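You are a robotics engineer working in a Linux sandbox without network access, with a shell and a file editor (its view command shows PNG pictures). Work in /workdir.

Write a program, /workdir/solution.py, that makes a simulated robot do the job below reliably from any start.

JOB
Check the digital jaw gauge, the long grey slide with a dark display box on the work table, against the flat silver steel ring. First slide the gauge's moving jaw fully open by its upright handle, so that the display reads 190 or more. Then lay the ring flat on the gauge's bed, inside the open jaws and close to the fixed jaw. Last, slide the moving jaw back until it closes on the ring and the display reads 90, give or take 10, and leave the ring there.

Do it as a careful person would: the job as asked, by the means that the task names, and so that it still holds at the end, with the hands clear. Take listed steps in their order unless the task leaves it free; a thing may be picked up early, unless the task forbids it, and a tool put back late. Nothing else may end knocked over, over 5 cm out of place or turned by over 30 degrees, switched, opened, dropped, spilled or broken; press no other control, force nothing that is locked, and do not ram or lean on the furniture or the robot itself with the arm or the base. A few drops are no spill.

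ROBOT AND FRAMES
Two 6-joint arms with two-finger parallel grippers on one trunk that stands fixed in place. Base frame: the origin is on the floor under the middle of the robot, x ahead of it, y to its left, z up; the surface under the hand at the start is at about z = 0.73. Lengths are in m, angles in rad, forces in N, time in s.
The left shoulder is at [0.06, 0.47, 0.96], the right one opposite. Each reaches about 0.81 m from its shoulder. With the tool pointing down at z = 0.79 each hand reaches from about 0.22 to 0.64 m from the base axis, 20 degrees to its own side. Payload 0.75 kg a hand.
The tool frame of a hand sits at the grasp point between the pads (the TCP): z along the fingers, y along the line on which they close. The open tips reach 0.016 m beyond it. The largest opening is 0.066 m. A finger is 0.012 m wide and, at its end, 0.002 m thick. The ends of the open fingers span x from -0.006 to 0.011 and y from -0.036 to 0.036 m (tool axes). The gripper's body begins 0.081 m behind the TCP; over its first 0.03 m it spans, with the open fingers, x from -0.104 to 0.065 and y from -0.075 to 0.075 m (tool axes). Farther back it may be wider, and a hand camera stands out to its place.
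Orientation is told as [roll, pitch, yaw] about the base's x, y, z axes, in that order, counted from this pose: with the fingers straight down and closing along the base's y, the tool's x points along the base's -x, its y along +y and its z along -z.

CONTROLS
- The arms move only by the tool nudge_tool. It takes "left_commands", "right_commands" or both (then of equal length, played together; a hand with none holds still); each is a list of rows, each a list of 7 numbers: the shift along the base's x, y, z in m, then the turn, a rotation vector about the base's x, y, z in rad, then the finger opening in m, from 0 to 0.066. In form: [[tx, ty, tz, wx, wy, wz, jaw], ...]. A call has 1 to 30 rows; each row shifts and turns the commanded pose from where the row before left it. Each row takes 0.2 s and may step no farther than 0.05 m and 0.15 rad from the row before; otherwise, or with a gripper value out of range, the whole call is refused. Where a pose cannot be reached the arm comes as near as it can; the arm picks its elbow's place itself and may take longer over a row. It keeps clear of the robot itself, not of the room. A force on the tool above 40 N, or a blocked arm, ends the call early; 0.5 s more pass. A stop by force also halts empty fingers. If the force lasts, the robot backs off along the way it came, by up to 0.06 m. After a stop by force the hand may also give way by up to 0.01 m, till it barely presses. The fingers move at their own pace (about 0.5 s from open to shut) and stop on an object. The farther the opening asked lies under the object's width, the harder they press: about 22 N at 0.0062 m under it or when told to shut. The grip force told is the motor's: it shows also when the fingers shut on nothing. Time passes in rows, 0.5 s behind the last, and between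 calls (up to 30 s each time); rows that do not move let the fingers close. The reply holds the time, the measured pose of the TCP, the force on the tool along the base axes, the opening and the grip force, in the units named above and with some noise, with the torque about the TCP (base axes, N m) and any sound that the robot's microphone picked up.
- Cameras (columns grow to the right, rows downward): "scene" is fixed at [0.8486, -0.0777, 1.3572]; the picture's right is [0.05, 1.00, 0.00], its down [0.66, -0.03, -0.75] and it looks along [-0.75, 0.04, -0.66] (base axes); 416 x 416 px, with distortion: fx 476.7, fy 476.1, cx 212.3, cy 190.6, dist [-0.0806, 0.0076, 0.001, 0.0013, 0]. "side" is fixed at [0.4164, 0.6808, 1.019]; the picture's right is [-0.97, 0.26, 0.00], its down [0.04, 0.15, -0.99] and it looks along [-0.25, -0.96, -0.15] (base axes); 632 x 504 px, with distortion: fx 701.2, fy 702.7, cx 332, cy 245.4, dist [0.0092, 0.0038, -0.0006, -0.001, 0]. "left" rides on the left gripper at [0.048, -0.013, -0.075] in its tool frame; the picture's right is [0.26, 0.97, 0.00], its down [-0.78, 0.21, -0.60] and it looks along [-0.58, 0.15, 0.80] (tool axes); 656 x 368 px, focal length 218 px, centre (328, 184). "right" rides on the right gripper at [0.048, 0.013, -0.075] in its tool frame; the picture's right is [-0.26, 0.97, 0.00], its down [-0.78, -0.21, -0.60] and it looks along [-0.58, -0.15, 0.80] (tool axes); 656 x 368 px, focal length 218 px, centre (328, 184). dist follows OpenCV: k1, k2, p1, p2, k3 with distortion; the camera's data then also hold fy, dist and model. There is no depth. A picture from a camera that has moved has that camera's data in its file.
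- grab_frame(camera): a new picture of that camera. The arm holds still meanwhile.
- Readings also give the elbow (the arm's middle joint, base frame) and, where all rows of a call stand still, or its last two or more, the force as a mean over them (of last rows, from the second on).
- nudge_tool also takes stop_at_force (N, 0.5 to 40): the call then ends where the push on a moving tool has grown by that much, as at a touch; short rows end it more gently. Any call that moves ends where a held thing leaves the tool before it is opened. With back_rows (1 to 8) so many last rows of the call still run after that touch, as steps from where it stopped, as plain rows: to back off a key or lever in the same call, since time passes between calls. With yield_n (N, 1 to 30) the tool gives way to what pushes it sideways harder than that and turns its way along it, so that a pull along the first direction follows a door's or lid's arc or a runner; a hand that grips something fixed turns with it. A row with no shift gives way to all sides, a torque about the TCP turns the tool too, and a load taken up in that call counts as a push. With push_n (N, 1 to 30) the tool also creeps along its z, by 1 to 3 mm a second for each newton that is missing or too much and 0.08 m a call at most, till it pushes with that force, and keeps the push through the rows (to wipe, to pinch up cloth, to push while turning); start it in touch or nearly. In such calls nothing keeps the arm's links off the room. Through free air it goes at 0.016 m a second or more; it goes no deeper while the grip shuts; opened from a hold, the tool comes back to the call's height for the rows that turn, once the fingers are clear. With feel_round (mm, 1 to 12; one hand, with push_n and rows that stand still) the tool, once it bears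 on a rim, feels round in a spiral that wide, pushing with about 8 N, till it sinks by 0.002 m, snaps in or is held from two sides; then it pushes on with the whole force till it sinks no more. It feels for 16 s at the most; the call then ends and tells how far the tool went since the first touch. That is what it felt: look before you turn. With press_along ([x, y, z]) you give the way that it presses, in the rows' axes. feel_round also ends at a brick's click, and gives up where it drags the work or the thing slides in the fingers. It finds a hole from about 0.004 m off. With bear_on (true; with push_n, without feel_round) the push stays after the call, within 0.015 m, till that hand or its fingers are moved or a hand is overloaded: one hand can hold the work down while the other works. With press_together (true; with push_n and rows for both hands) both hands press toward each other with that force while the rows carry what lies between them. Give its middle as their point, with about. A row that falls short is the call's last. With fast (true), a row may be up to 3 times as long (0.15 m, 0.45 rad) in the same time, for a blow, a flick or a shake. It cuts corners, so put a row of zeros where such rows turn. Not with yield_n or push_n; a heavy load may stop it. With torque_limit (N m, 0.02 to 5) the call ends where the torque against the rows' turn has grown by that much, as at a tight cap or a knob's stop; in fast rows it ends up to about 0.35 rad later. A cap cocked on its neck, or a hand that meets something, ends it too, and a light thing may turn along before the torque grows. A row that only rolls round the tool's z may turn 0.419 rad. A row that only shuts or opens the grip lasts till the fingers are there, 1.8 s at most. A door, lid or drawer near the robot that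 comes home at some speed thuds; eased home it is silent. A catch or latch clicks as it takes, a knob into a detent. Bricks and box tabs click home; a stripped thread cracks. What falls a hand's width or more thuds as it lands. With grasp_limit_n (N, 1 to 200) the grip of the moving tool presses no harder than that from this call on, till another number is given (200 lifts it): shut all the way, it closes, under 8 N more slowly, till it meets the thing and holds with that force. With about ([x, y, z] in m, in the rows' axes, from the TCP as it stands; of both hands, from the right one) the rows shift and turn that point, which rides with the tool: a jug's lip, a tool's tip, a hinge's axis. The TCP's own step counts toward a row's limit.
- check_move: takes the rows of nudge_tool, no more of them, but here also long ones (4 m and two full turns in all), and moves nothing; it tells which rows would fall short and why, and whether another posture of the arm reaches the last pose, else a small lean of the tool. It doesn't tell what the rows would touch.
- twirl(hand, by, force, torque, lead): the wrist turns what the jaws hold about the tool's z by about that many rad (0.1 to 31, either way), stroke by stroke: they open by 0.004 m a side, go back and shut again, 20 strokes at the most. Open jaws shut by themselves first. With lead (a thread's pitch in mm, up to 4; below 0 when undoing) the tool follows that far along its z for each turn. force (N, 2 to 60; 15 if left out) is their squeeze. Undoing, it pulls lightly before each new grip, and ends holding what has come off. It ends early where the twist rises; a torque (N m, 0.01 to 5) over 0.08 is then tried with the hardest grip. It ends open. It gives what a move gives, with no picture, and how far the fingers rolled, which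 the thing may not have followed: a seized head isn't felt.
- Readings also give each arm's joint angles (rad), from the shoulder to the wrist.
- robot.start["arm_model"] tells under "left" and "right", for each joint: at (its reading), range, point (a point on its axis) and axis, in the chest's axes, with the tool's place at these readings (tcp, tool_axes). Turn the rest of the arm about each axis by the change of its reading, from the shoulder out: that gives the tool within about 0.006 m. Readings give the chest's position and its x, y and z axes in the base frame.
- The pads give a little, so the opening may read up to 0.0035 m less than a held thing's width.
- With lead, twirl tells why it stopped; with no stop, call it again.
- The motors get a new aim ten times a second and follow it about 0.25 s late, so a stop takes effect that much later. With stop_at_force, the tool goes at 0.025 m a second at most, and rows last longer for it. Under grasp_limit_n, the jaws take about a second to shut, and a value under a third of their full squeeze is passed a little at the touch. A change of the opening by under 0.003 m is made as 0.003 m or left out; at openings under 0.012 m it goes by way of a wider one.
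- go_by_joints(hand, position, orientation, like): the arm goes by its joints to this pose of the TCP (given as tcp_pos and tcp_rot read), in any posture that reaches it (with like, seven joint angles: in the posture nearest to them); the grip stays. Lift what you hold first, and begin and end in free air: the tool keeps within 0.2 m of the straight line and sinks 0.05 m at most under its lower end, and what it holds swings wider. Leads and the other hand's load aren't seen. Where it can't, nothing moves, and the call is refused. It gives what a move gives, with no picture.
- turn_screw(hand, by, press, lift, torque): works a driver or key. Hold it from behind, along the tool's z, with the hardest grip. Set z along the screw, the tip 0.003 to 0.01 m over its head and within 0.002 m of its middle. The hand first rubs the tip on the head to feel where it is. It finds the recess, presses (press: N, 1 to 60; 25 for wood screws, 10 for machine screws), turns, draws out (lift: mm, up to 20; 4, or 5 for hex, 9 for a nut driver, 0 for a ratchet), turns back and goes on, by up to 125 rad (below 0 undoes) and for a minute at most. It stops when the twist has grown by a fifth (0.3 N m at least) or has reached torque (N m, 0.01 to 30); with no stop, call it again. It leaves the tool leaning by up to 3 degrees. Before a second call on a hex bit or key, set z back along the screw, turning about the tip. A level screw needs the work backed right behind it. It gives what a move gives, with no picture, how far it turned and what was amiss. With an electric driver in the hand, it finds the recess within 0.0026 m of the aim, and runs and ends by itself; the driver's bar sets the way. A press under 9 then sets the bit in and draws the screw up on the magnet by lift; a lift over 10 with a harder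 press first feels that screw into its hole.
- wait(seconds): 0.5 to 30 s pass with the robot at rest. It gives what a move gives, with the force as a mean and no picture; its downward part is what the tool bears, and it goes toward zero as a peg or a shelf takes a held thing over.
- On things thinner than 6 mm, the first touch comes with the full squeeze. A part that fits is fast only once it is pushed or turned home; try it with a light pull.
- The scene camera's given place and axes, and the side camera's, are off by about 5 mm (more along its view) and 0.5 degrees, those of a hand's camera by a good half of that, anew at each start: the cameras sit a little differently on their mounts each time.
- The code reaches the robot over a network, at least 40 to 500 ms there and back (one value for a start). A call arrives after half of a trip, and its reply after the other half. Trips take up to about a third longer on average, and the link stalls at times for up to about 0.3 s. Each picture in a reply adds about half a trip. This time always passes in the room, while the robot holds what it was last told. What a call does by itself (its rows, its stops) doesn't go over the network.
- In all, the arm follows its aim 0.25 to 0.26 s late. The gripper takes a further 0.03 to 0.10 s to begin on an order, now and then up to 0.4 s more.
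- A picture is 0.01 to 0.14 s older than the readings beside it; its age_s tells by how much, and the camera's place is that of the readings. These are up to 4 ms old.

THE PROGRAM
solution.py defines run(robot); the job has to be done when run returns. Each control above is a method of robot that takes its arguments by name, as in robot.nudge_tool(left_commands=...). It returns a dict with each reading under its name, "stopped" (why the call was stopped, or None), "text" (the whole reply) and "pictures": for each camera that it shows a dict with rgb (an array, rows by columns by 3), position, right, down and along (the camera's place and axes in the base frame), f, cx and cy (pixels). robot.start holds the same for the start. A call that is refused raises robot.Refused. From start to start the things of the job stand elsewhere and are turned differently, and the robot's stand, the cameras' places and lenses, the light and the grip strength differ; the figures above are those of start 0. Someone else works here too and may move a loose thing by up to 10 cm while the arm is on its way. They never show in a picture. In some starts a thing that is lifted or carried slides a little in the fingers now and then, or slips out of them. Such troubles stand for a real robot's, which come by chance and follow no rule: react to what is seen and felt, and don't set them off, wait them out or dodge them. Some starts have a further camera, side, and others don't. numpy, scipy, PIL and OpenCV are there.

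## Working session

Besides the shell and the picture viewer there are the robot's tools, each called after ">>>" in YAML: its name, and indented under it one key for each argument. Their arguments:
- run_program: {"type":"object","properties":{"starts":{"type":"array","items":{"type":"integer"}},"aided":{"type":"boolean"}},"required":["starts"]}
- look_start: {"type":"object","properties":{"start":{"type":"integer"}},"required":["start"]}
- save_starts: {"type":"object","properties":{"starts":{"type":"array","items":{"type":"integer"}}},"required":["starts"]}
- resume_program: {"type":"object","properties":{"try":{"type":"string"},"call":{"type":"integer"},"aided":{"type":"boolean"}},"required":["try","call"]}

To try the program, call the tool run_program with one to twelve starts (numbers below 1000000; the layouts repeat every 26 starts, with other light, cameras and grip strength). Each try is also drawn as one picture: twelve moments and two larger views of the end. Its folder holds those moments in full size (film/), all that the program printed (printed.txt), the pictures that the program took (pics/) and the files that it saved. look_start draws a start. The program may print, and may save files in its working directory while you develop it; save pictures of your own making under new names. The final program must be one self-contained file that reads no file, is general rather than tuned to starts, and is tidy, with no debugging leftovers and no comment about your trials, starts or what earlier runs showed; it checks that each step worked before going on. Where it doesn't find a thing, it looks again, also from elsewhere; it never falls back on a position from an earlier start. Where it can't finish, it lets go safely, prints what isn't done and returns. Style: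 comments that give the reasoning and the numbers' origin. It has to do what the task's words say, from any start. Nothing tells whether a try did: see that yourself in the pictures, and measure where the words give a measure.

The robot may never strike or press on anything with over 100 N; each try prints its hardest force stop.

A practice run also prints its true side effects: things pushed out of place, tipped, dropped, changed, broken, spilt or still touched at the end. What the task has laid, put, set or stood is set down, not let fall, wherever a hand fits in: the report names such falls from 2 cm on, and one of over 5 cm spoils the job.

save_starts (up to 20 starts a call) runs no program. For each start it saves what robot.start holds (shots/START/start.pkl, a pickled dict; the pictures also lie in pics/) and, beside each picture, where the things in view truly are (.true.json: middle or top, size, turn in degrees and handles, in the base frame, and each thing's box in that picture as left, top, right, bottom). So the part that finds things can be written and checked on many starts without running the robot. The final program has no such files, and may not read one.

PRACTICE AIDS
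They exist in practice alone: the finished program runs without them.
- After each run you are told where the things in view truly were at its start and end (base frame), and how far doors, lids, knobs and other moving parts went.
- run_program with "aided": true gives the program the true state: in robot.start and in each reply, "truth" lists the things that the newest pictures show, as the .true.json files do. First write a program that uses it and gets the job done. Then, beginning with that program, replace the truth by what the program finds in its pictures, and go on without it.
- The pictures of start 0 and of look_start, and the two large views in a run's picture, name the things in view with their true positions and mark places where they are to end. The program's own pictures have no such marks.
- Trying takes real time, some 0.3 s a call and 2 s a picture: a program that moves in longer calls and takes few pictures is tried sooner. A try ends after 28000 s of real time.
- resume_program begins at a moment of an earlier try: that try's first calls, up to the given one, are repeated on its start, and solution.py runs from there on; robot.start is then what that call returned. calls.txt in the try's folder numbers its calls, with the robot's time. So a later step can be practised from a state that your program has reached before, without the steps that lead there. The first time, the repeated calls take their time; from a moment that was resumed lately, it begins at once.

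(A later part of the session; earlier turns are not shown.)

>>> run_program:
  starts: [194,195,196,197,198,199,200,201,202,203,204,205]

```text
start 194: the program ran to its end; ended at 300 s after 167 calls; force stops 0; side effects: none; picture: runs/035_start194/film.png
truly, at the start (base frame, m): sliding gauge jaw middle [0.499, -0.098, 0.782], slid to 0.19 (shut 0.0, open 0.2); ring gauge middle [0.311, -0.013, 0.739], turned -180.0 degrees; jaw gauge bed top [0.491, -0.067, 0.752], turned 103.0 degrees; aluminium blank middle [0.344, -0.268, 0.801], turned 90.0 degrees; nylon blank middle [0.367, -0.363, 0.801], turned 90.0 degrees; digital kitchen scale middle [0.375, 0.296, 0.739], turned 103.0 degrees; blank tray middle [0.414, -0.352, 0.745], turned 103.0 degrees; aluminium blank middle [0.389, -0.459, 0.801], turned 90.0 degrees; brass slug middle [0.666, -0.067, 0.75], turned 90.0 degrees; digital kitchen scale tare button middle [0.446, 0.369, 0.749], slid to -0.0 (shut 0.0, open 0.002); stepped pin middle [0.579, 0.303, 0.792], turned 90.0 degrees; aluminium blank middle [0.661, 0.086, 0.793], turned 90.0 degrees; steel v-block middle [0.657, -0.336, 0.758], turned 107.0 degrees; stepped pin middle [0.67, 0.221, 0.792], turned 90.0 degrees; chip brush middle [0.178, 0.393, 0.738], turned -177.0 degrees; steel slug middle [0.752, -0.17, 0.755], turned 90.0 degrees
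truly, at the end (base frame, m): sliding gauge jaw middle [0.481, -0.023, 0.782], slid to 0.1125 (shut 0.0, open 0.2); ring gauge middle [0.496, -0.077, 0.761], turned -152.0 degrees; jaw gauge bed top [0.491, -0.067, 0.752], turned 103.0 degrees; aluminium blank middle [0.389, -0.459, 0.801], turned 90.0 degrees; nylon blank middle [0.367, -0.363, 0.801], turned 90.0 degrees; aluminium blank middle [0.344, -0.268, 0.801], turned 90.0 degrees; chip brush middle [0.178, 0.393, 0.738], turned -177.0 degrees; digital kitchen scale tare button middle [0.446, 0.369, 0.749], slid to -0.0 (shut 0.0, open 0.002); blank tray middle [0.414, -0.352, 0.745], turned 103.0 degrees; digital kitchen scale middle [0.375, 0.296, 0.739], turned 103.0 degrees; green parts bin middle [0.466, -0.617, 0.765], turned 105.0 degrees; stepped pin middle [0.579, 0.303, 0.792], turned 90.0 degrees
truly, parts that move: sliding gauge jaw slides from 0 (shut) to 200 (open) mm: 190 at the start, -0 to 191 on the way, 112.5 at the end; digital kitchen scale tare button slides from 0 (shut) to 2 (open) mm: -0 at the start, -0 to -0 on the way, -0 at the end
Looking again, since the ring is not where it was
The carry was held up: stopped in row 4 (right hand): the held thing left the tool; the commanded pose is now the measured one
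Looking again, since the ring is not in the fingers
Done: the jaw is closed on the ring, at a gap of 88 mm.

start 195: the program ran to its end; ended at 197 s after 127 calls; force stops 0; side effects: none; picture: runs/035_start195/film.png
truly, at the start (base frame, m): sliding gauge jaw middle [0.499, -0.148, 0.782], slid to 0.19 (shut 0.0, open 0.2); ring gauge middle [0.222, -0.045, 0.739], turned 0.0 degrees; jaw gauge bed top [0.491, -0.117, 0.752], turned 103.0 degrees; aluminium blank middle [0.344, -0.318, 0.801], turned 90.0 degrees; nylon blank middle [0.367, -0.413, 0.801], turned 90.0 degrees; blank tray middle [0.415, -0.402, 0.745], turned 103.0 degrees; digital kitchen scale middle [0.375, 0.246, 0.739], turned 103.0 degrees; aluminium blank middle [0.389, -0.509, 0.801], turned 90.0 degrees; digital kitchen scale tare button middle [0.446, 0.319, 0.749], slid to -0.0 (shut 0.0, open 0.002); stepped pin middle [0.579, 0.253, 0.792], turned 90.0 degrees; brass slug middle [0.666, -0.117, 0.75], turned 90.0 degrees; chip brush middle [0.178, 0.344, 0.738], turned -177.0 degrees; steel v-block middle [0.657, -0.386, 0.758], turned 107.0 degrees; aluminium blank middle [0.661, 0.036, 0.793], turned 90.0 degrees; stepped pin middle [0.67, 0.172, 0.792], turned 90.0 degrees; steel slug middle [0.752, -0.22, 0.755], turned 90.0 degrees
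truly, at the end (base frame, m): sliding gauge jaw middle [0.481, -0.071, 0.782], slid to 0.1107 (shut 0.0, open 0.2); ring gauge middle [0.497, -0.126, 0.761], turned 20.0 degrees; jaw gauge bed top [0.491, -0.117, 0.752], turned 103.0 degrees; nylon blank middle [0.367, -0.413, 0.801], turned 90.0 degrees; aluminium blank middle [0.389, -0.509, 0.801], turned 90.0 degrees; aluminium blank middle [0.344, -0.318, 0.801], turned 90.0 degrees; blank tray middle [0.415, -0.402, 0.745], turned 103.0 degrees; chip brush middle [0.178, 0.344, 0.738], turned -177.0 degrees; digital kitchen scale tare button middle [0.446, 0.319, 0.749], slid to -0.0 (shut 0.0, open 0.002); ink pad middle [0.39, 0.62, 0.738], turned 103.0 degrees; green parts bin middle [0.467, -0.667, 0.765], turned 105.0 degrees; digital kitchen scale middle [0.375, 0.246, 0.739], turned 103.0 degrees
truly, parts that move: sliding gauge jaw slides from 0 (shut) to 200 (open) mm: 190 at the start, -0 to 190 on the way, 110.7 at the end; digital kitchen scale tare button slides from 0 (shut) to 2 (open) mm: -0 at the start, -0 to -0 on the way, -0 at the end; small spray bottle trigger turns from 0 (shut) to 20 (open) degrees: -0 at the start, -0 to -0 on the way, -0 at the end
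Done: the jaw is closed on the ring, at a gap of 90 mm.

start 196: the program ran to its end; ended at 168 s after 111 calls; force stops 1, the hardest at 40 N; side effects: none; picture: runs/035_start196/film.png
truly, at the start (base frame, m): sliding gauge jaw middle [0.499, -0.198, 0.782], slid to 0.19 (shut 0.0, open 0.2); ring gauge middle [0.252, -0.099, 0.739], turned 0.0 degrees; jaw gauge bed top [0.491, -0.167, 0.752], turned 103.0 degrees; aluminium blank middle [0.344, -0.368, 0.801], turned 90.0 degrees; nylon blank middle [0.367, -0.463, 0.801], turned 90.0 degrees; digital kitchen scale middle [0.375, 0.196, 0.739], turned 103.0 degrees; blank tray middle [0.414, -0.452, 0.745], turned 103.0 degrees; aluminium blank middle [0.389, -0.559, 0.801], turned 90.0 degrees; stepped pin middle [0.579, 0.203, 0.792], turned 90.0 degrees; digital kitchen scale tare button middle [0.446, 0.269, 0.749], slid to -0.0 (shut 0.0, open 0.002); aluminium blank middle [0.661, -0.014, 0.793], turned 90.0 degrees; steel v-block middle [0.657, -0.436, 0.758], turned 107.0 degrees; stepped pin middle [0.67, 0.121, 0.792], turned 90.0 degrees; brass slug middle [0.666, -0.167, 0.75], turned 90.0 degrees; chip brush middle [0.178, 0.293, 0.738], turned -177.0 degrees
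truly, at the end (base frame, m): sliding gauge jaw middle [0.481, -0.121, 0.782], slid to 0.1108 (shut 0.0, open 0.2); ring gauge middle [0.497, -0.175, 0.761], turned 88.0 degrees; jaw gauge bed top [0.491, -0.167, 0.752], turned 103.0 degrees; nylon blank middle [0.367, -0.463, 0.801], turned 90.0 degrees; aluminium blank middle [0.344, -0.368, 0.801], turned 90.0 degrees; aluminium blank middle [0.389, -0.559, 0.801], turned 90.0 degrees; blank tray middle [0.414, -0.452, 0.745], turned 103.0 degrees; rubber stamp middle [0.452, 0.44, 0.769], turned 103.0 degrees; ink pad middle [0.391, 0.569, 0.738], turned 103.0 degrees; chip brush middle [0.178, 0.293, 0.738], turned -177.0 degrees; digital kitchen scale tare button middle [0.446, 0.269, 0.749], slid to -0.0 (shut 0.0, open 0.002); green parts bin middle [0.466, -0.717, 0.765], turned 105.0 degrees; digital kitchen scale middle [0.375, 0.196, 0.739], turned 103.0 degrees; batch card middle [0.537, 0.645, 0.73], turned 107.0 degrees; marker pen middle [0.603, 0.496, 0.739], turned 163.0 degrees
truly, parts that move: sliding gauge jaw slides from 0 (shut) to 200 (open) mm: 190 at the start, -0 to 190.9 on the way, 110.8 at the end; digital kitchen scale tare button slides from 0 (shut) to 2 (open) mm: -0 at the start, -0 to -0 on the way, -0 at the end; small spray bottle trigger turns from 0 (shut) to 20 (open) degrees: -0 at the start, -0 to -0 on the way, -0 at the end
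Looking again, since stopped in row 5 (right hand): the force on the tool passed its limit at 40 N (the readings are from after the stop); the commanded pose is now the measured one
Looking again, since the ring is not where it was
Done: the jaw is closed on the ring, at a gap of 89 mm.

start 197: the program ran to its end; ended at 127 s after 89 calls; force stops 0; side effects: none; picture: runs/035_start197/film.png
truly, at the start (base frame, m): sliding gauge jaw middle [0.549, -0.248, 0.782], slid to 0.19 (shut 0.0, open 0.2); ring gauge middle [0.294, -0.151, 0.739], turned 89.0 degrees; jaw gauge bed top [0.541, -0.217, 0.752], turned 103.0 degrees; aluminium blank middle [0.394, -0.418, 0.801], turned 90.0 degrees; nylon blank middle [0.417, -0.513, 0.801], turned 90.0 degrees; digital kitchen scale middle [0.425, 0.146, 0.739], turned 103.0 degrees; blank tray middle [0.464, -0.502, 0.745], turned 103.0 degrees; aluminium blank middle [0.439, -0.609, 0.801], turned 90.0 degrees; digital kitchen scale tare button middle [0.496, 0.219, 0.749], slid to -0.0 (shut 0.0, open 0.002); chip brush middle [0.228, 0.243, 0.738], turned -177.0 degrees; stepped pin middle [0.629, 0.153, 0.792], turned 90.0 degrees; aluminium blank middle [0.711, -0.064, 0.793], turned 90.0 degrees; stepped pin middle [0.72, 0.071, 0.792], turned 90.0 degrees; rubber stamp middle [0.502, 0.39, 0.769], turned 103.0 degrees
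truly, at the end (base frame, m): sliding gauge jaw middle [0.53, -0.171, 0.782], slid to 0.1103 (shut 0.0, open 0.2); ring gauge middle [0.544, -0.227, 0.761], turned 99.0 degrees; jaw gauge bed top [0.541, -0.217, 0.752], turned 103.0 degrees; aluminium blank middle [0.394, -0.418, 0.801], turned 90.0 degrees; nylon blank middle [0.417, -0.513, 0.801], turned 90.0 degrees; aluminium blank middle [0.439, -0.609, 0.801], turned 90.0 degrees; blank tray middle [0.464, -0.502, 0.745], turned 103.0 degrees; ink pad middle [0.441, 0.519, 0.738], turned 103.0 degrees; rubber stamp middle [0.502, 0.39, 0.769], turned 103.0 degrees; chip brush middle [0.228, 0.243, 0.738], turned -177.0 degrees
truly, parts that move: sliding gauge jaw slides from 0 (shut) to 200 (open) mm: 190 at the start, -0 to 190 on the way, 110.3 at the end; digital kitchen scale tare button slides from 0 (shut) to 2 (open) mm: -0 at the start, -0 to -0 on the way, -0 at the end; small spray bottle trigger turns from 0 (shut) to 20 (open) degrees: -0 at the start, -0 to -0 on the way, -0 at the end
Done: the jaw is closed on the ring, at a gap of 90 mm.

start 198: the program ran to its end; ended at 216 s after 147 calls; force stops 1, the hardest at 40 N; side effects: none; picture: runs/035_start198/film.png
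truly, at the start (base frame, m): sliding gauge jaw middle [0.499, -0.098, 0.782], slid to 0.19 (shut 0.0, open 0.2); ring gauge middle [0.316, 0.004, 0.739], turned -89.0 degrees; jaw gauge bed top [0.491, -0.067, 0.752], turned 103.0 degrees; digital kitchen scale middle [0.375, 0.296, 0.739], turned 103.0 degrees; aluminium blank middle [0.344, -0.268, 0.801], turned 90.0 degrees; stepped pin middle [0.579, 0.303, 0.792], turned 90.0 degrees; digital kitchen scale tare button middle [0.446, 0.369, 0.749], slid to -0.0 (shut 0.0, open 0.002); nylon blank middle [0.367, -0.363, 0.801], turned 90.0 degrees; aluminium blank middle [0.661, 0.086, 0.793], turned 90.0 degrees; stepped pin middle [0.67, 0.222, 0.792], turned 90.0 degrees; blank tray middle [0.414, -0.352, 0.745], turned 103.0 degrees; chip brush middle [0.178, 0.394, 0.738], turned -177.0 degrees; aluminium blank middle [0.389, -0.459, 0.801], turned 90.0 degrees; brass slug middle [0.666, -0.067, 0.75], turned 90.0 degrees; rubber stamp middle [0.451, 0.54, 0.769], turned 103.0 degrees
truly, at the end (base frame, m): sliding gauge jaw middle [0.48, -0.02, 0.782], slid to 0.1101 (shut 0.0, open 0.2); ring gauge middle [0.492, -0.077, 0.761], turned -75.0 degrees; jaw gauge bed top [0.491, -0.067, 0.752], turned 103.0 degrees; aluminium blank middle [0.389, -0.459, 0.801], turned 90.0 degrees; nylon blank middle [0.367, -0.363, 0.801], turned 90.0 degrees; rubber stamp middle [0.451, 0.54, 0.769], turned 103.0 degrees; aluminium blank middle [0.344, -0.268, 0.801], turned 90.0 degrees; chip brush middle [0.178, 0.394, 0.738], turned -177.0 degrees; digital kitchen scale tare button middle [0.446, 0.369, 0.749], slid to -0.0 (shut 0.0, open 0.002); digital kitchen scale middle [0.375, 0.296, 0.739], turned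 103.0 degrees; blank tray middle [0.414, -0.352, 0.745], turned 103.0 degrees; ink pad middle [0.39, 0.67, 0.738], turned 103.0 degrees; green parts bin middle [0.467, -0.617, 0.765], turned 105.0 degrees; stepped pin middle [0.579, 0.303, 0.792], turned 90.0 degrees
truly, parts that move: sliding gauge jaw slides from 0 (shut) to 200 (open) mm: 190 at the start, -0 to 190 on the way, 110.1 at the end; digital kitchen scale tare button slides from 0 (shut) to 2 (open) mm: -0 at the start, -0 to -0 on the way, -0 at the end
Looking again, since stopped in row 3 (left hand): the force on the tool passed its limit at 40 N (the readings are from after the stop); the commanded pose is now the measured one
Done: the jaw is closed on the ring, at a gap of 90 mm.

start 199: the program ran to its end; ended at 138 s after 105 calls; force stops 0; side effects: none; picture: runs/035_start199/film.png
truly, at the start (base frame, m): sliding gauge jaw middle [0.449, -0.048, 0.782], slid to 0.19 (shut 0.0, open 0.2); ring gauge middle [0.241, -0.004, 0.739], turned 89.0 degrees; jaw gauge bed top [0.441, -0.017, 0.752], turned 103.0 degrees; aluminium blank middle [0.294, -0.218, 0.801], turned 90.0 degrees; nylon blank middle [0.317, -0.313, 0.801], turned 90.0 degrees; blank tray middle [0.364, -0.302, 0.745], turned 103.0 degrees; aluminium blank middle [0.339, -0.409, 0.801], turned 90.0 degrees; digital kitchen scale middle [0.325, 0.346, 0.739], turned 103.0 degrees; aluminium blank middle [0.611, 0.136, 0.793], turned 90.0 degrees; stepped pin middle [0.529, 0.353, 0.792], turned 90.0 degrees; brass slug middle [0.616, -0.017, 0.75], turned 90.0 degrees; steel v-block middle [0.607, -0.286, 0.758], turned 107.0 degrees; digital kitchen scale tare button middle [0.396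, 0.419, 0.749], slid to -0.0 (shut 0.0, open 0.002); stepped pin middle [0.62, 0.271, 0.792], turned 90.0 degrees
truly, at the end (base frame, m): sliding gauge jaw middle [0.43, 0.03, 0.782], slid to 0.1096 (shut 0.0, open 0.2); ring gauge middle [0.444, -0.025, 0.761], turned 118.0 degrees; jaw gauge bed top [0.441, -0.017, 0.752], turned 103.0 degrees; aluminium blank middle [0.339, -0.409, 0.801], turned 90.0 degrees; nylon blank middle [0.317, -0.313, 0.801], turned 90.0 degrees; green parts bin middle [0.416, -0.567, 0.765], turned 105.0 degrees; digital kitchen scale middle [0.325, 0.346, 0.739], turned 103.0 degrees; aluminium blank middle [0.294, -0.218, 0.801], turned 90.0 degrees; blank tray middle [0.364, -0.302, 0.745], turned 103.0 degrees; stepped pin middle [0.529, 0.353, 0.792], turned 90.0 degrees; marker pen middle [0.553, 0.646, 0.739], turned 163.0 degrees
truly, parts that move: sliding gauge jaw slides from 0 (shut) to 200 (open) mm: 190 at the start, -0 to 190 on the way, 109.6 at the end; digital kitchen scale tare button slides from 0 (shut) to 2 (open) mm: -0 at the start, -0 to -0 on the way, -0 at the end
Done: the jaw is closed on the ring, at a gap of 90 mm.

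start 200: the program ran to its end; ended at 236 s after 162 calls; force stops 1, the hardest at 40 N; side effects: none; picture: runs/035_start200/film.png
truly, at the start (base frame, m): sliding gauge jaw middle [0.549, -0.148, 0.782], slid to 0.19 (shut 0.0, open 0.2); ring gauge middle [0.329, -0.129, 0.739], turned -90.0 degrees; jaw gauge bed top [0.541, -0.117, 0.752], turned 103.0 degrees; aluminium blank middle [0.394, -0.318, 0.801], turned 90.0 degrees; nylon blank middle [0.417, -0.413, 0.801], turned 90.0 degrees; aluminium blank middle [0.439, -0.509, 0.801], turned 90.0 degrees; blank tray middle [0.464, -0.402, 0.745], turned 103.0 degrees; digital kitchen scale middle [0.425, 0.246, 0.739], turned 103.0 degrees; steel v-block middle [0.707, -0.386, 0.758], turned 107.0 degrees; chip brush middle [0.228, 0.343, 0.738], turned -177.0 degrees
truly, at the end (base frame, m): sliding gauge jaw middle [0.531, -0.073, 0.782], slid to 0.1128 (shut 0.0, open 0.2); ring gauge middle [0.545, -0.128, 0.761], turned -153.0 degrees; jaw gauge bed top [0.541, -0.117, 0.752], turned 103.0 degrees; nylon blank middle [0.417, -0.413, 0.801], turned 90.0 degrees; aluminium blank middle [0.439, -0.509, 0.801], turned 90.0 degrees; aluminium blank middle [0.394, -0.318, 0.801], turned 90.0 degrees; chip brush middle [0.228, 0.343, 0.738], turned -177.0 degrees; blank tray middle [0.464, -0.402, 0.745], turned 103.0 degrees; rubber stamp middle [0.502, 0.49, 0.769], turned 103.0 degrees; ink pad middle [0.441, 0.619, 0.738], turned 103.0 degrees; digital kitchen scale middle [0.425, 0.246, 0.739], turned 103.0 degrees; green parts bin middle [0.516, -0.667, 0.765], turned 105.0 degrees
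truly, parts that move: sliding gauge jaw slides from 0 (shut) to 200 (open) mm: 190 at the start, -0 to 190 on the way, 112.8 at the end; digital kitchen scale tare button slides from 0 (shut) to 2 (open) mm: -0 at the start, -0 to -0 on the way, -0 at the end; small spray bottle trigger turns from 0 (shut) to 20 (open) degrees: -0 at the start, -0 to -0 on the way, -0 at the end
Looking again, since stopped in row 5 (right hand): the force on the tool passed its limit at 40 N (the readings are from after the stop); the commanded pose is now the measured one
Looking again, since the ring is not where it was
Done: the jaw is closed on the ring, at a gap of 87 mm.

start 201: the program ran to its end; ended at 195 s after 122 calls; force stops 2, the hardest at 40 N; side effects: none; picture: runs/035_start201/film.png
truly, at the start (base frame, m): sliding gauge jaw middle [0.499, -0.048, 0.782], slid to 0.19 (shut 0.0, open 0.2); ring gauge middle [0.287, 0.035, 0.739], turned -1.0 degrees; jaw gauge bed top [0.491, -0.017, 0.752], turned 103.0 degrees; aluminium blank middle [0.344, -0.218, 0.801], turned 90.0 degrees; nylon blank middle [0.367, -0.313, 0.801], turned 90.0 degrees; digital kitchen scale middle [0.375, 0.346, 0.739], turned 103.0 degrees; blank tray middle [0.414, -0.302, 0.745], turned 103.0 degrees; aluminium blank middle [0.389, -0.409, 0.801], turned 90.0 degrees; digital kitchen scale tare button middle [0.446, 0.419, 0.749], slid to -0.0 (shut 0.0, open 0.002); stepped pin middle [0.579, 0.353, 0.792], turned 90.0 degrees; aluminium blank middle [0.661, 0.136, 0.793], turned 90.0 degrees; stepped pin middle [0.67, 0.271, 0.792], turned 90.0 degrees; chip brush middle [0.178, 0.443, 0.738], turned -177.0 degrees; brass slug middle [0.666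, -0.017, 0.75], turned 90.0 degrees
truly, at the end (base frame, m): sliding gauge jaw middle [0.481, 0.029, 0.782], slid to 0.1111 (shut 0.0, open 0.2); ring gauge middle [0.491, -0.028, 0.761], turned -146.0 degrees; jaw gauge bed top [0.491, -0.017, 0.752], turned 103.0 degrees; aluminium blank middle [0.389, -0.409, 0.801], turned 90.0 degrees; nylon blank middle [0.367, -0.313, 0.801], turned 90.0 degrees; digital kitchen scale tare button middle [0.446, 0.419, 0.749], slid to -0.0 (shut 0.0, open 0.002); chip brush middle [0.178, 0.443, 0.738], turned -177.0 degrees; digital kitchen scale middle [0.375, 0.346, 0.739], turned 103.0 degrees; aluminium blank middle [0.344, -0.218, 0.801], turned 90.0 degrees; green parts bin middle [0.466, -0.567, 0.765], turned 105.0 degrees; stepped pin middle [0.579, 0.353, 0.792], turned 90.0 degrees; blank tray middle [0.414, -0.302, 0.745], turned 103.0 degrees
truly, parts that move: sliding gauge jaw slides from 0 (shut) to 200 (open) mm: 190 at the start, -0 to 190 on the way, 111.1 at the end; digital kitchen scale tare button slides from 0 (shut) to 2 (open) mm: -0 at the start, -0 to -0 on the way, -0 at the end
Looking again, since the ring is not where it was
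The carry was held up: stopped in row 5 (right hand): the force on the tool passed its limit at 40 N (the readings are from after the stop); the commanded pose is now the measured one
Looking again, since the right arm has fallen short
Looking again, since stopped in row 2 (right hand): the force on the tool passed its limit at 40 N (the readings are from after the stop); the commanded pose is now the measured one
Done: the jaw is closed on the ring, at a gap of 89 mm.

start 202: the program ran to its end; ended at 193 s after 118 calls; force stops 0; side effects: none; picture: runs/035_start202/film.png
truly, at the start (base frame, m): sliding gauge jaw middle [0.549, -0.098, 0.782], slid to 0.19 (shut 0.0, open 0.2); ring gauge middle [0.308, -0.026, 0.739], turned -180.0 degrees; jaw gauge bed top [0.541, -0.067, 0.752], turned 103.0 degrees; aluminium blank middle [0.394, -0.268, 0.801], turned 90.0 degrees; nylon blank middle [0.417, -0.363, 0.801], turned 90.0 degrees; blank tray middle [0.464, -0.352, 0.745], turned 103.0 degrees; aluminium blank middle [0.439, -0.459, 0.801], turned 90.0 degrees; digital kitchen scale middle [0.425, 0.296, 0.739], turned 103.0 degrees; chip brush middle [0.228, 0.394, 0.738], turned -177.0 degrees; stepped pin middle [0.629, 0.303, 0.792], turned 90.0 degrees; aluminium blank middle [0.711, 0.086, 0.793], turned 90.0 degrees; steel v-block middle [0.707, -0.336, 0.758], turned 107.0 degrees
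truly, at the end (base frame, m): sliding gauge jaw middle [0.53, -0.021, 0.782], slid to 0.1106 (shut 0.0, open 0.2); ring gauge middle [0.547, -0.076, 0.761], turned 96.0 degrees; jaw gauge bed top [0.541, -0.067, 0.752], turned 103.0 degrees; aluminium blank middle [0.439, -0.459, 0.801], turned 90.0 degrees; nylon blank middle [0.417, -0.363, 0.801], turned 90.0 degrees; chip brush middle [0.228, 0.394, 0.738], turned -177.0 degrees; aluminium blank middle [0.394, -0.268, 0.801], turned 90.0 degrees; blank tray middle [0.464, -0.352, 0.745], turned 103.0 degrees; digital kitchen scale middle [0.425, 0.296, 0.739], turned 103.0 degrees; green parts bin middle [0.517, -0.617, 0.765], turned 105.0 degrees
truly, parts that move: sliding gauge jaw slides from 0 (shut) to 200 (open) mm: 190 at the start, -0 to 190 on the way, 110.6 at the end; digital kitchen scale tare button slides from 0 (shut) to 2 (open) mm: -0 at the start, -0 to -0 on the way, -0 at the end
Done: the jaw is closed on the ring, at a gap of 90 mm.

start 203: the program ran to its end; ended at 156 s after 109 calls; force stops 0; side effects: none; picture: runs/035_start203/film.png
truly, at the start (base frame, m): sliding gauge jaw middle [0.549, -0.148, 0.782], slid to 0.19 (shut 0.0, open 0.2); ring gauge middle [0.301, -0.042, 0.739], turned 89.0 degrees; jaw gauge bed top [0.541, -0.117, 0.752], turned 103.0 degrees; aluminium blank middle [0.394, -0.318, 0.801], turned 90.0 degrees; nylon blank middle [0.417, -0.413, 0.801], turned 90.0 degrees; blank tray middle [0.464, -0.402, 0.745], turned 103.0 degrees; digital kitchen scale middle [0.425, 0.246, 0.739], turned 103.0 degrees; aluminium blank middle [0.439, -0.509, 0.801], turned 90.0 degrees; digital kitchen scale tare button middle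 [0.496, 0.319, 0.749], slid to -0.0 (shut 0.0, open 0.002); brass slug middle [0.716, -0.117, 0.75], turned 90.0 degrees; chip brush middle [0.228, 0.343, 0.738], turned -177.0 degrees; steel v-block middle [0.707, -0.386, 0.758], turned 107.0 degrees; stepped pin middle [0.629, 0.253, 0.792], turned 90.0 degrees; steel slug middle [0.802, -0.22, 0.755], turned 90.0 degrees; aluminium blank middle [0.711, 0.036, 0.793], turned 90.0 degrees; stepped pin middle [0.72, 0.171, 0.792], turned 90.0 degrees
truly, at the end (base frame, m): sliding gauge jaw middle [0.531, -0.071, 0.782], slid to 0.111 (shut 0.0, open 0.2); ring gauge middle [0.545, -0.127, 0.761], turned 5.0 degrees; jaw gauge bed top [0.541, -0.117, 0.752], turned 103.0 degrees; nylon blank middle [0.417, -0.413, 0.801], turned 90.0 degrees; aluminium blank middle [0.439, -0.509, 0.801], turned 90.0 degrees; aluminium blank middle [0.394, -0.318, 0.801], turned 90.0 degrees; blank tray middle [0.464, -0.402, 0.745], turned 103.0 degrees; chip brush middle [0.228, 0.343, 0.738], turned -177.0 degrees; rubber stamp middle [0.502, 0.49, 0.769], turned 103.0 degrees; ink pad middle [0.441, 0.619, 0.738], turned 103.0 degrees; digital kitchen scale tare button middle [0.496, 0.319, 0.749], slid to -0.0 (shut 0.0, open 0.002); digital kitchen scale middle [0.425, 0.246, 0.739], turned 103.0 degrees; green parts bin middle [0.516, -0.667, 0.765], turned 105.0 degrees
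truly, parts that move: sliding gauge jaw slides from 0 (shut) to 200 (open) mm: 190 at the start, -0 to 190.2 on the way, 111 at the end; digital kitchen scale tare button slides from 0 (shut) to 2 (open) mm: -0 at the start, -0 to -0 on the way, -0 at the end; small spray bottle trigger turns from 0 (shut) to 20 (open) degrees: -0 at the start, -0 to -0 on the way, -0 at the end
Done: the jaw is closed on the ring, at a gap of 90 mm.

start 204: the program ran to its end; ended at 279 s after 172 calls; force stops 0; side effects: none; picture: runs/035_start204/film.png
truly, at the start (base frame, m): sliding gauge jaw middle [0.449, -0.098, 0.782], slid to 0.19 (shut 0.0, open 0.2); ring gauge middle [0.245, -0.008, 0.739], turned 0.0 degrees; jaw gauge bed top [0.441, -0.067, 0.752], turned 103.0 degrees; aluminium blank middle [0.294, -0.268, 0.801], turned 90.0 degrees; nylon blank middle [0.317, -0.363, 0.801], turned 90.0 degrees; blank tray middle [0.364, -0.352, 0.745], turned 103.0 degrees; digital kitchen scale middle [0.325, 0.296, 0.739], turned 103.0 degrees; aluminium blank middle [0.611, 0.086, 0.793], turned 90.0 degrees; aluminium blank middle [0.339, -0.459, 0.801], turned 90.0 degrees; stepped pin middle [0.529, 0.303, 0.792], turned 90.0 degrees; brass slug middle [0.616, -0.067, 0.75], turned 90.0 degrees; stepped pin middle [0.62, 0.221, 0.792], turned 90.0 degrees; steel v-block middle [0.607, -0.336, 0.758], turned 107.0 degrees; digital kitchen scale tare button middle [0.396, 0.369, 0.749], slid to -0.0 (shut 0.0, open 0.002); steel slug middle [0.702, -0.17, 0.755], turned 90.0 degrees
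truly, at the end (base frame, m): sliding gauge jaw middle [0.43, -0.021, 0.782], slid to 0.1102 (shut 0.0, open 0.2); ring gauge middle [0.445, -0.077, 0.761], turned 69.0 degrees; jaw gauge bed top [0.441, -0.067, 0.752], turned 103.0 degrees; aluminium blank middle [0.339, -0.459, 0.801], turned 90.0 degrees; nylon blank middle [0.317, -0.363, 0.801], turned 90.0 degrees; aluminium blank middle [0.294, -0.268, 0.801], turned 90.0 degrees; rubber stamp middle [0.402, 0.54, 0.769], turned 103.0 degrees; digital kitchen scale tare button middle [0.396, 0.369, 0.749], slid to -0.0 (shut 0.0, open 0.002); blank tray middle [0.364, -0.352, 0.745], turned 103.0 degrees; green parts bin middle [0.416, -0.617, 0.765], turned 105.0 degrees; digital kitchen scale middle [0.325, 0.296, 0.739], turned 103.0 degrees; chip brush middle [0.128, 0.393, 0.738], turned -177.0 degrees; stepped pin middle [0.529, 0.303, 0.792], turned 90.0 degrees
truly, parts that move: sliding gauge jaw slides from 0 (shut) to 200 (open) mm: 190 at the start, -0 to 190 on the way, 110.2 at the end; digital kitchen scale tare button slides from 0 (shut) to 2 (open) mm: -0 at the start, -0 to -0 on the way, -0 at the end
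Looking again, since the ring is not where it was
Looking again, since the ring is not in the fingers
Looking again, since stopped in row 1 (right hand): the held thing left the tool; the commanded pose is now the measured one
Done: the jaw is closed on the ring, at a gap of 90 mm.

start 205: the program ran to its end; ended at 219 s after 145 calls; force stops 0; side effects: none; picture: runs/035_start205/film.png
truly, at the start (base frame, m): sliding gauge jaw middle [0.449, -0.098, 0.782], slid to 0.19 (shut 0.0, open 0.2); ring gauge middle [0.253, -0.032, 0.739], turned 180.0 degrees; jaw gauge bed top [0.441, -0.067, 0.752], turned 103.0 degrees; aluminium blank middle [0.294, -0.268, 0.801], turned 90.0 degrees; nylon blank middle [0.317, -0.363, 0.801], turned 90.0 degrees; blank tray middle [0.364, -0.352, 0.745], turned 103.0 degrees; aluminium blank middle [0.339, -0.459, 0.801], turned 90.0 degrees; digital kitchen scale middle [0.325, 0.296, 0.739], turned 103.0 degrees; aluminium blank middle [0.611, 0.086, 0.793], turned 90.0 degrees; steel v-block middle [0.607, -0.336, 0.758], turned 107.0 degrees; brass slug middle [0.616, -0.067, 0.75], turned 90.0 degrees; stepped pin middle [0.529, 0.303, 0.792], turned 90.0 degrees; stepped pin middle [0.62, 0.222, 0.792], turned 90.0 degrees; digital kitchen scale tare button middle [0.396, 0.369, 0.749], slid to -0.0 (shut 0.0, open 0.002); steel slug middle [0.702, -0.17, 0.755], turned 90.0 degrees
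truly, at the end (base frame, m): sliding gauge jaw middle [0.431, -0.022, 0.782], slid to 0.1121 (shut 0.0, open 0.2); ring gauge middle [0.444, -0.078, 0.761], turned -155.0 degrees; jaw gauge bed top [0.441, -0.067, 0.752], turned 103.0 degrees; aluminium blank middle [0.339, -0.459, 0.801], turned 90.0 degrees; nylon blank middle [0.317, -0.363, 0.801], turned 90.0 degrees; aluminium blank middle [0.294, -0.268, 0.801], turned 90.0 degrees; blank tray middle [0.364, -0.352, 0.745], turned 103.0 degrees; digital kitchen scale middle [0.325, 0.296, 0.739], turned 103.0 degrees; green parts bin middle [0.417, -0.617, 0.765], turned 105.0 degrees; stepped pin middle [0.529, 0.303, 0.792], turned 90.0 degrees
truly, parts that move: sliding gauge jaw slides from 0 (shut) to 200 (open) mm: 190 at the start, -0 to 190 on the way, 112.1 at the end; digital kitchen scale tare button slides from 0 (shut) to 2 (open) mm: -0 at the start, -0 to -0 on the way, -0 at the end
Done: the jaw is closed on the ring, at a gap of 88 mm.
```

```bash
cd /workdir && md5sum solution.py dev/final_b.py && wc -l solution.py && ls runs | tail -14 && ls runs/035_start201 && cat runs/035_start201/printed.txt && cat runs/035_start201/calls.txt | cut -c1-220 | head -150
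```

```text
16114d1517fc9585c78262208fb0485a  solution.py
16114d1517fc9585c78262208fb0485a  dev/final_b.py
1333 solution.py
034_start182
034_start69
035_start194
035_start195
035_start196
035_start197
035_start198
035_start199
035_start200
035_start201
035_start202
035_start203
035_start204
035_start205
calls.txt
film
film.png
pics
printed.txt
solution.py
Looking again, since the ring is not where it was
The carry was held up: stopped in row 5 (right hand): the force on the tool passed its limit at 40 N (the readings are from after the stop); the commanded pose is now the measured one
Looking again, since the right arm has fallen short
Looking again, since stopped in row 2 (right hand): the force on the tool passed its limit at 40 N (the readings are from after the stop); the commanded pose is now the measured one
Done: the jaw is closed on the ring, at a gap of 89 mm.
1 3.3 s nudge_tool
2 4.2 s go_by_joints
3 7.4 s nudge_tool
4 8.3 s go_by_joints
5 8.4 s grab_frame
6 15.1 s nudge_tool
7 16.1 s nudge_tool
8 16.2 s grab_frame
9 18.4 s nudge_tool
10 19.4 s nudge_tool
11 19.5 s grab_frame
12 22.2 s nudge_tool
13 23.2 s nudge_tool
14 23.4 s grab_frame
15 24.6 s nudge_tool
16 26.1 s nudge_tool
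17 26.2 s grab_frame
18 28.4 s nudge_tool
19 28.5 s grab_frame
20 30.4 s nudge_tool
21 30.5 s grab_frame
22 31.9 s nudge_tool
23 34.4 s nudge_tool
24 35.8 s nudge_tool
25 40.1 s nudge_tool
26 40.2 s grab_frame
27 45.7 s nudge_tool
28 45.9 s grab_frame
29 47.8 s nudge_tool
30 47.9 s grab_frame
31 50.5 s nudge_tool
32 50.7 s grab_frame
33 51.9 s nudge_tool
34 53.4 s nudge_tool
35 53.5 s grab_frame
36 55.7 s nudge_tool
37 55.9 s grab_frame
38 58.0 s nudge_tool
39 58.1 s grab_frame
40 59.5 s nudge_tool
41 59.6 s grab_frame
42 61.3 s nudge_tool
43 61.4 s grab_frame
44 62.9 s nudge_tool
45 65.3 s nudge_tool
46 66.8 s nudge_tool
47 70.0 s nudge_tool
48 70.1 s grab_frame
49 80.8 s nudge_tool
50 81.8 s nudge_tool
51 82.8 s nudge_tool
52 82.9 s grab_frame
53 85.4 s nudge_tool
54 85.6 s grab_frame
55 87.3 s nudge_tool
56 87.5 s grab_frame
57 90.1 s nudge_tool
58 91.8 s nudge_tool
59 96.0 s nudge_tool
60 96.1 s grab_frame
61 109.6 s nudge_tool
62 112.4 s nudge_tool
63 112.5 s grab_frame
64 115.0 s nudge_tool
65 115.2 s grab_frame
66 117.0 s nudge_tool
67 117.1 s grab_frame
68 119.3 s nudge_tool
69 119.4 s grab_frame
70 120.8 s nudge_tool
71 121.8 s nudge_tool
72 123.0 s nudge_tool
73 123.2 s grab_frame
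74 124.8 s nudge_tool
75 124.9 s grab_frame
76 129.0 s nudge_tool
77 129.1 s grab_frame
78 136.0 s nudge_tool
79 137.8 s nudge_tool
80 138.0 s grab_frame
81 140.4 s nudge_tool
82 140.5 s grab_frame
83 142.4 s nudge_tool
84 143.5 s nudge_tool
85 143.6 s grab_frame
86 145.9 s nudge_tool
87 146.0 s grab_frame
88 148.3 s nudge_tool
89 148.5 s grab_frame
90 149.8 s nudge_tool
91 150.6 s go_by_joints
92 151.6 s nudge_tool
93 152.4 s go_by_joints
94 153.4 s nudge_tool
95 154.7 s nudge_tool
96 157.7 s nudge_tool
97 159.2 s nudge_tool
98 163.6 s nudge_tool
99 164.4 s go_by_joints
100 164.6 s grab_frame
101 169.3 s nudge_tool
102 170.4 s nudge_tool
103 170.5 s grab_frame
104 172.3 s nudge_tool
105 173.3 s nudge_tool
106 173.5 s grab_frame
107 176.2 s nudge_tool
108 176.3 s grab_frame
109 177.6 s nudge_tool
110 178.8 s nudge_tool
111 178.9 s grab_frame
112 181.1 s nudge_tool
113 181.3 s grab_frame
114 183.4 s nudge_tool
115 183.5 s grab_frame
116 185.1 s nudge_tool
117 185.3 s grab_frame
118 186.7 s nudge_tool
119 189.1 s nudge_tool
120 190.6 s nudge_tool
121 194.6 s nudge_tool
122 194.7 s grab_frame
```

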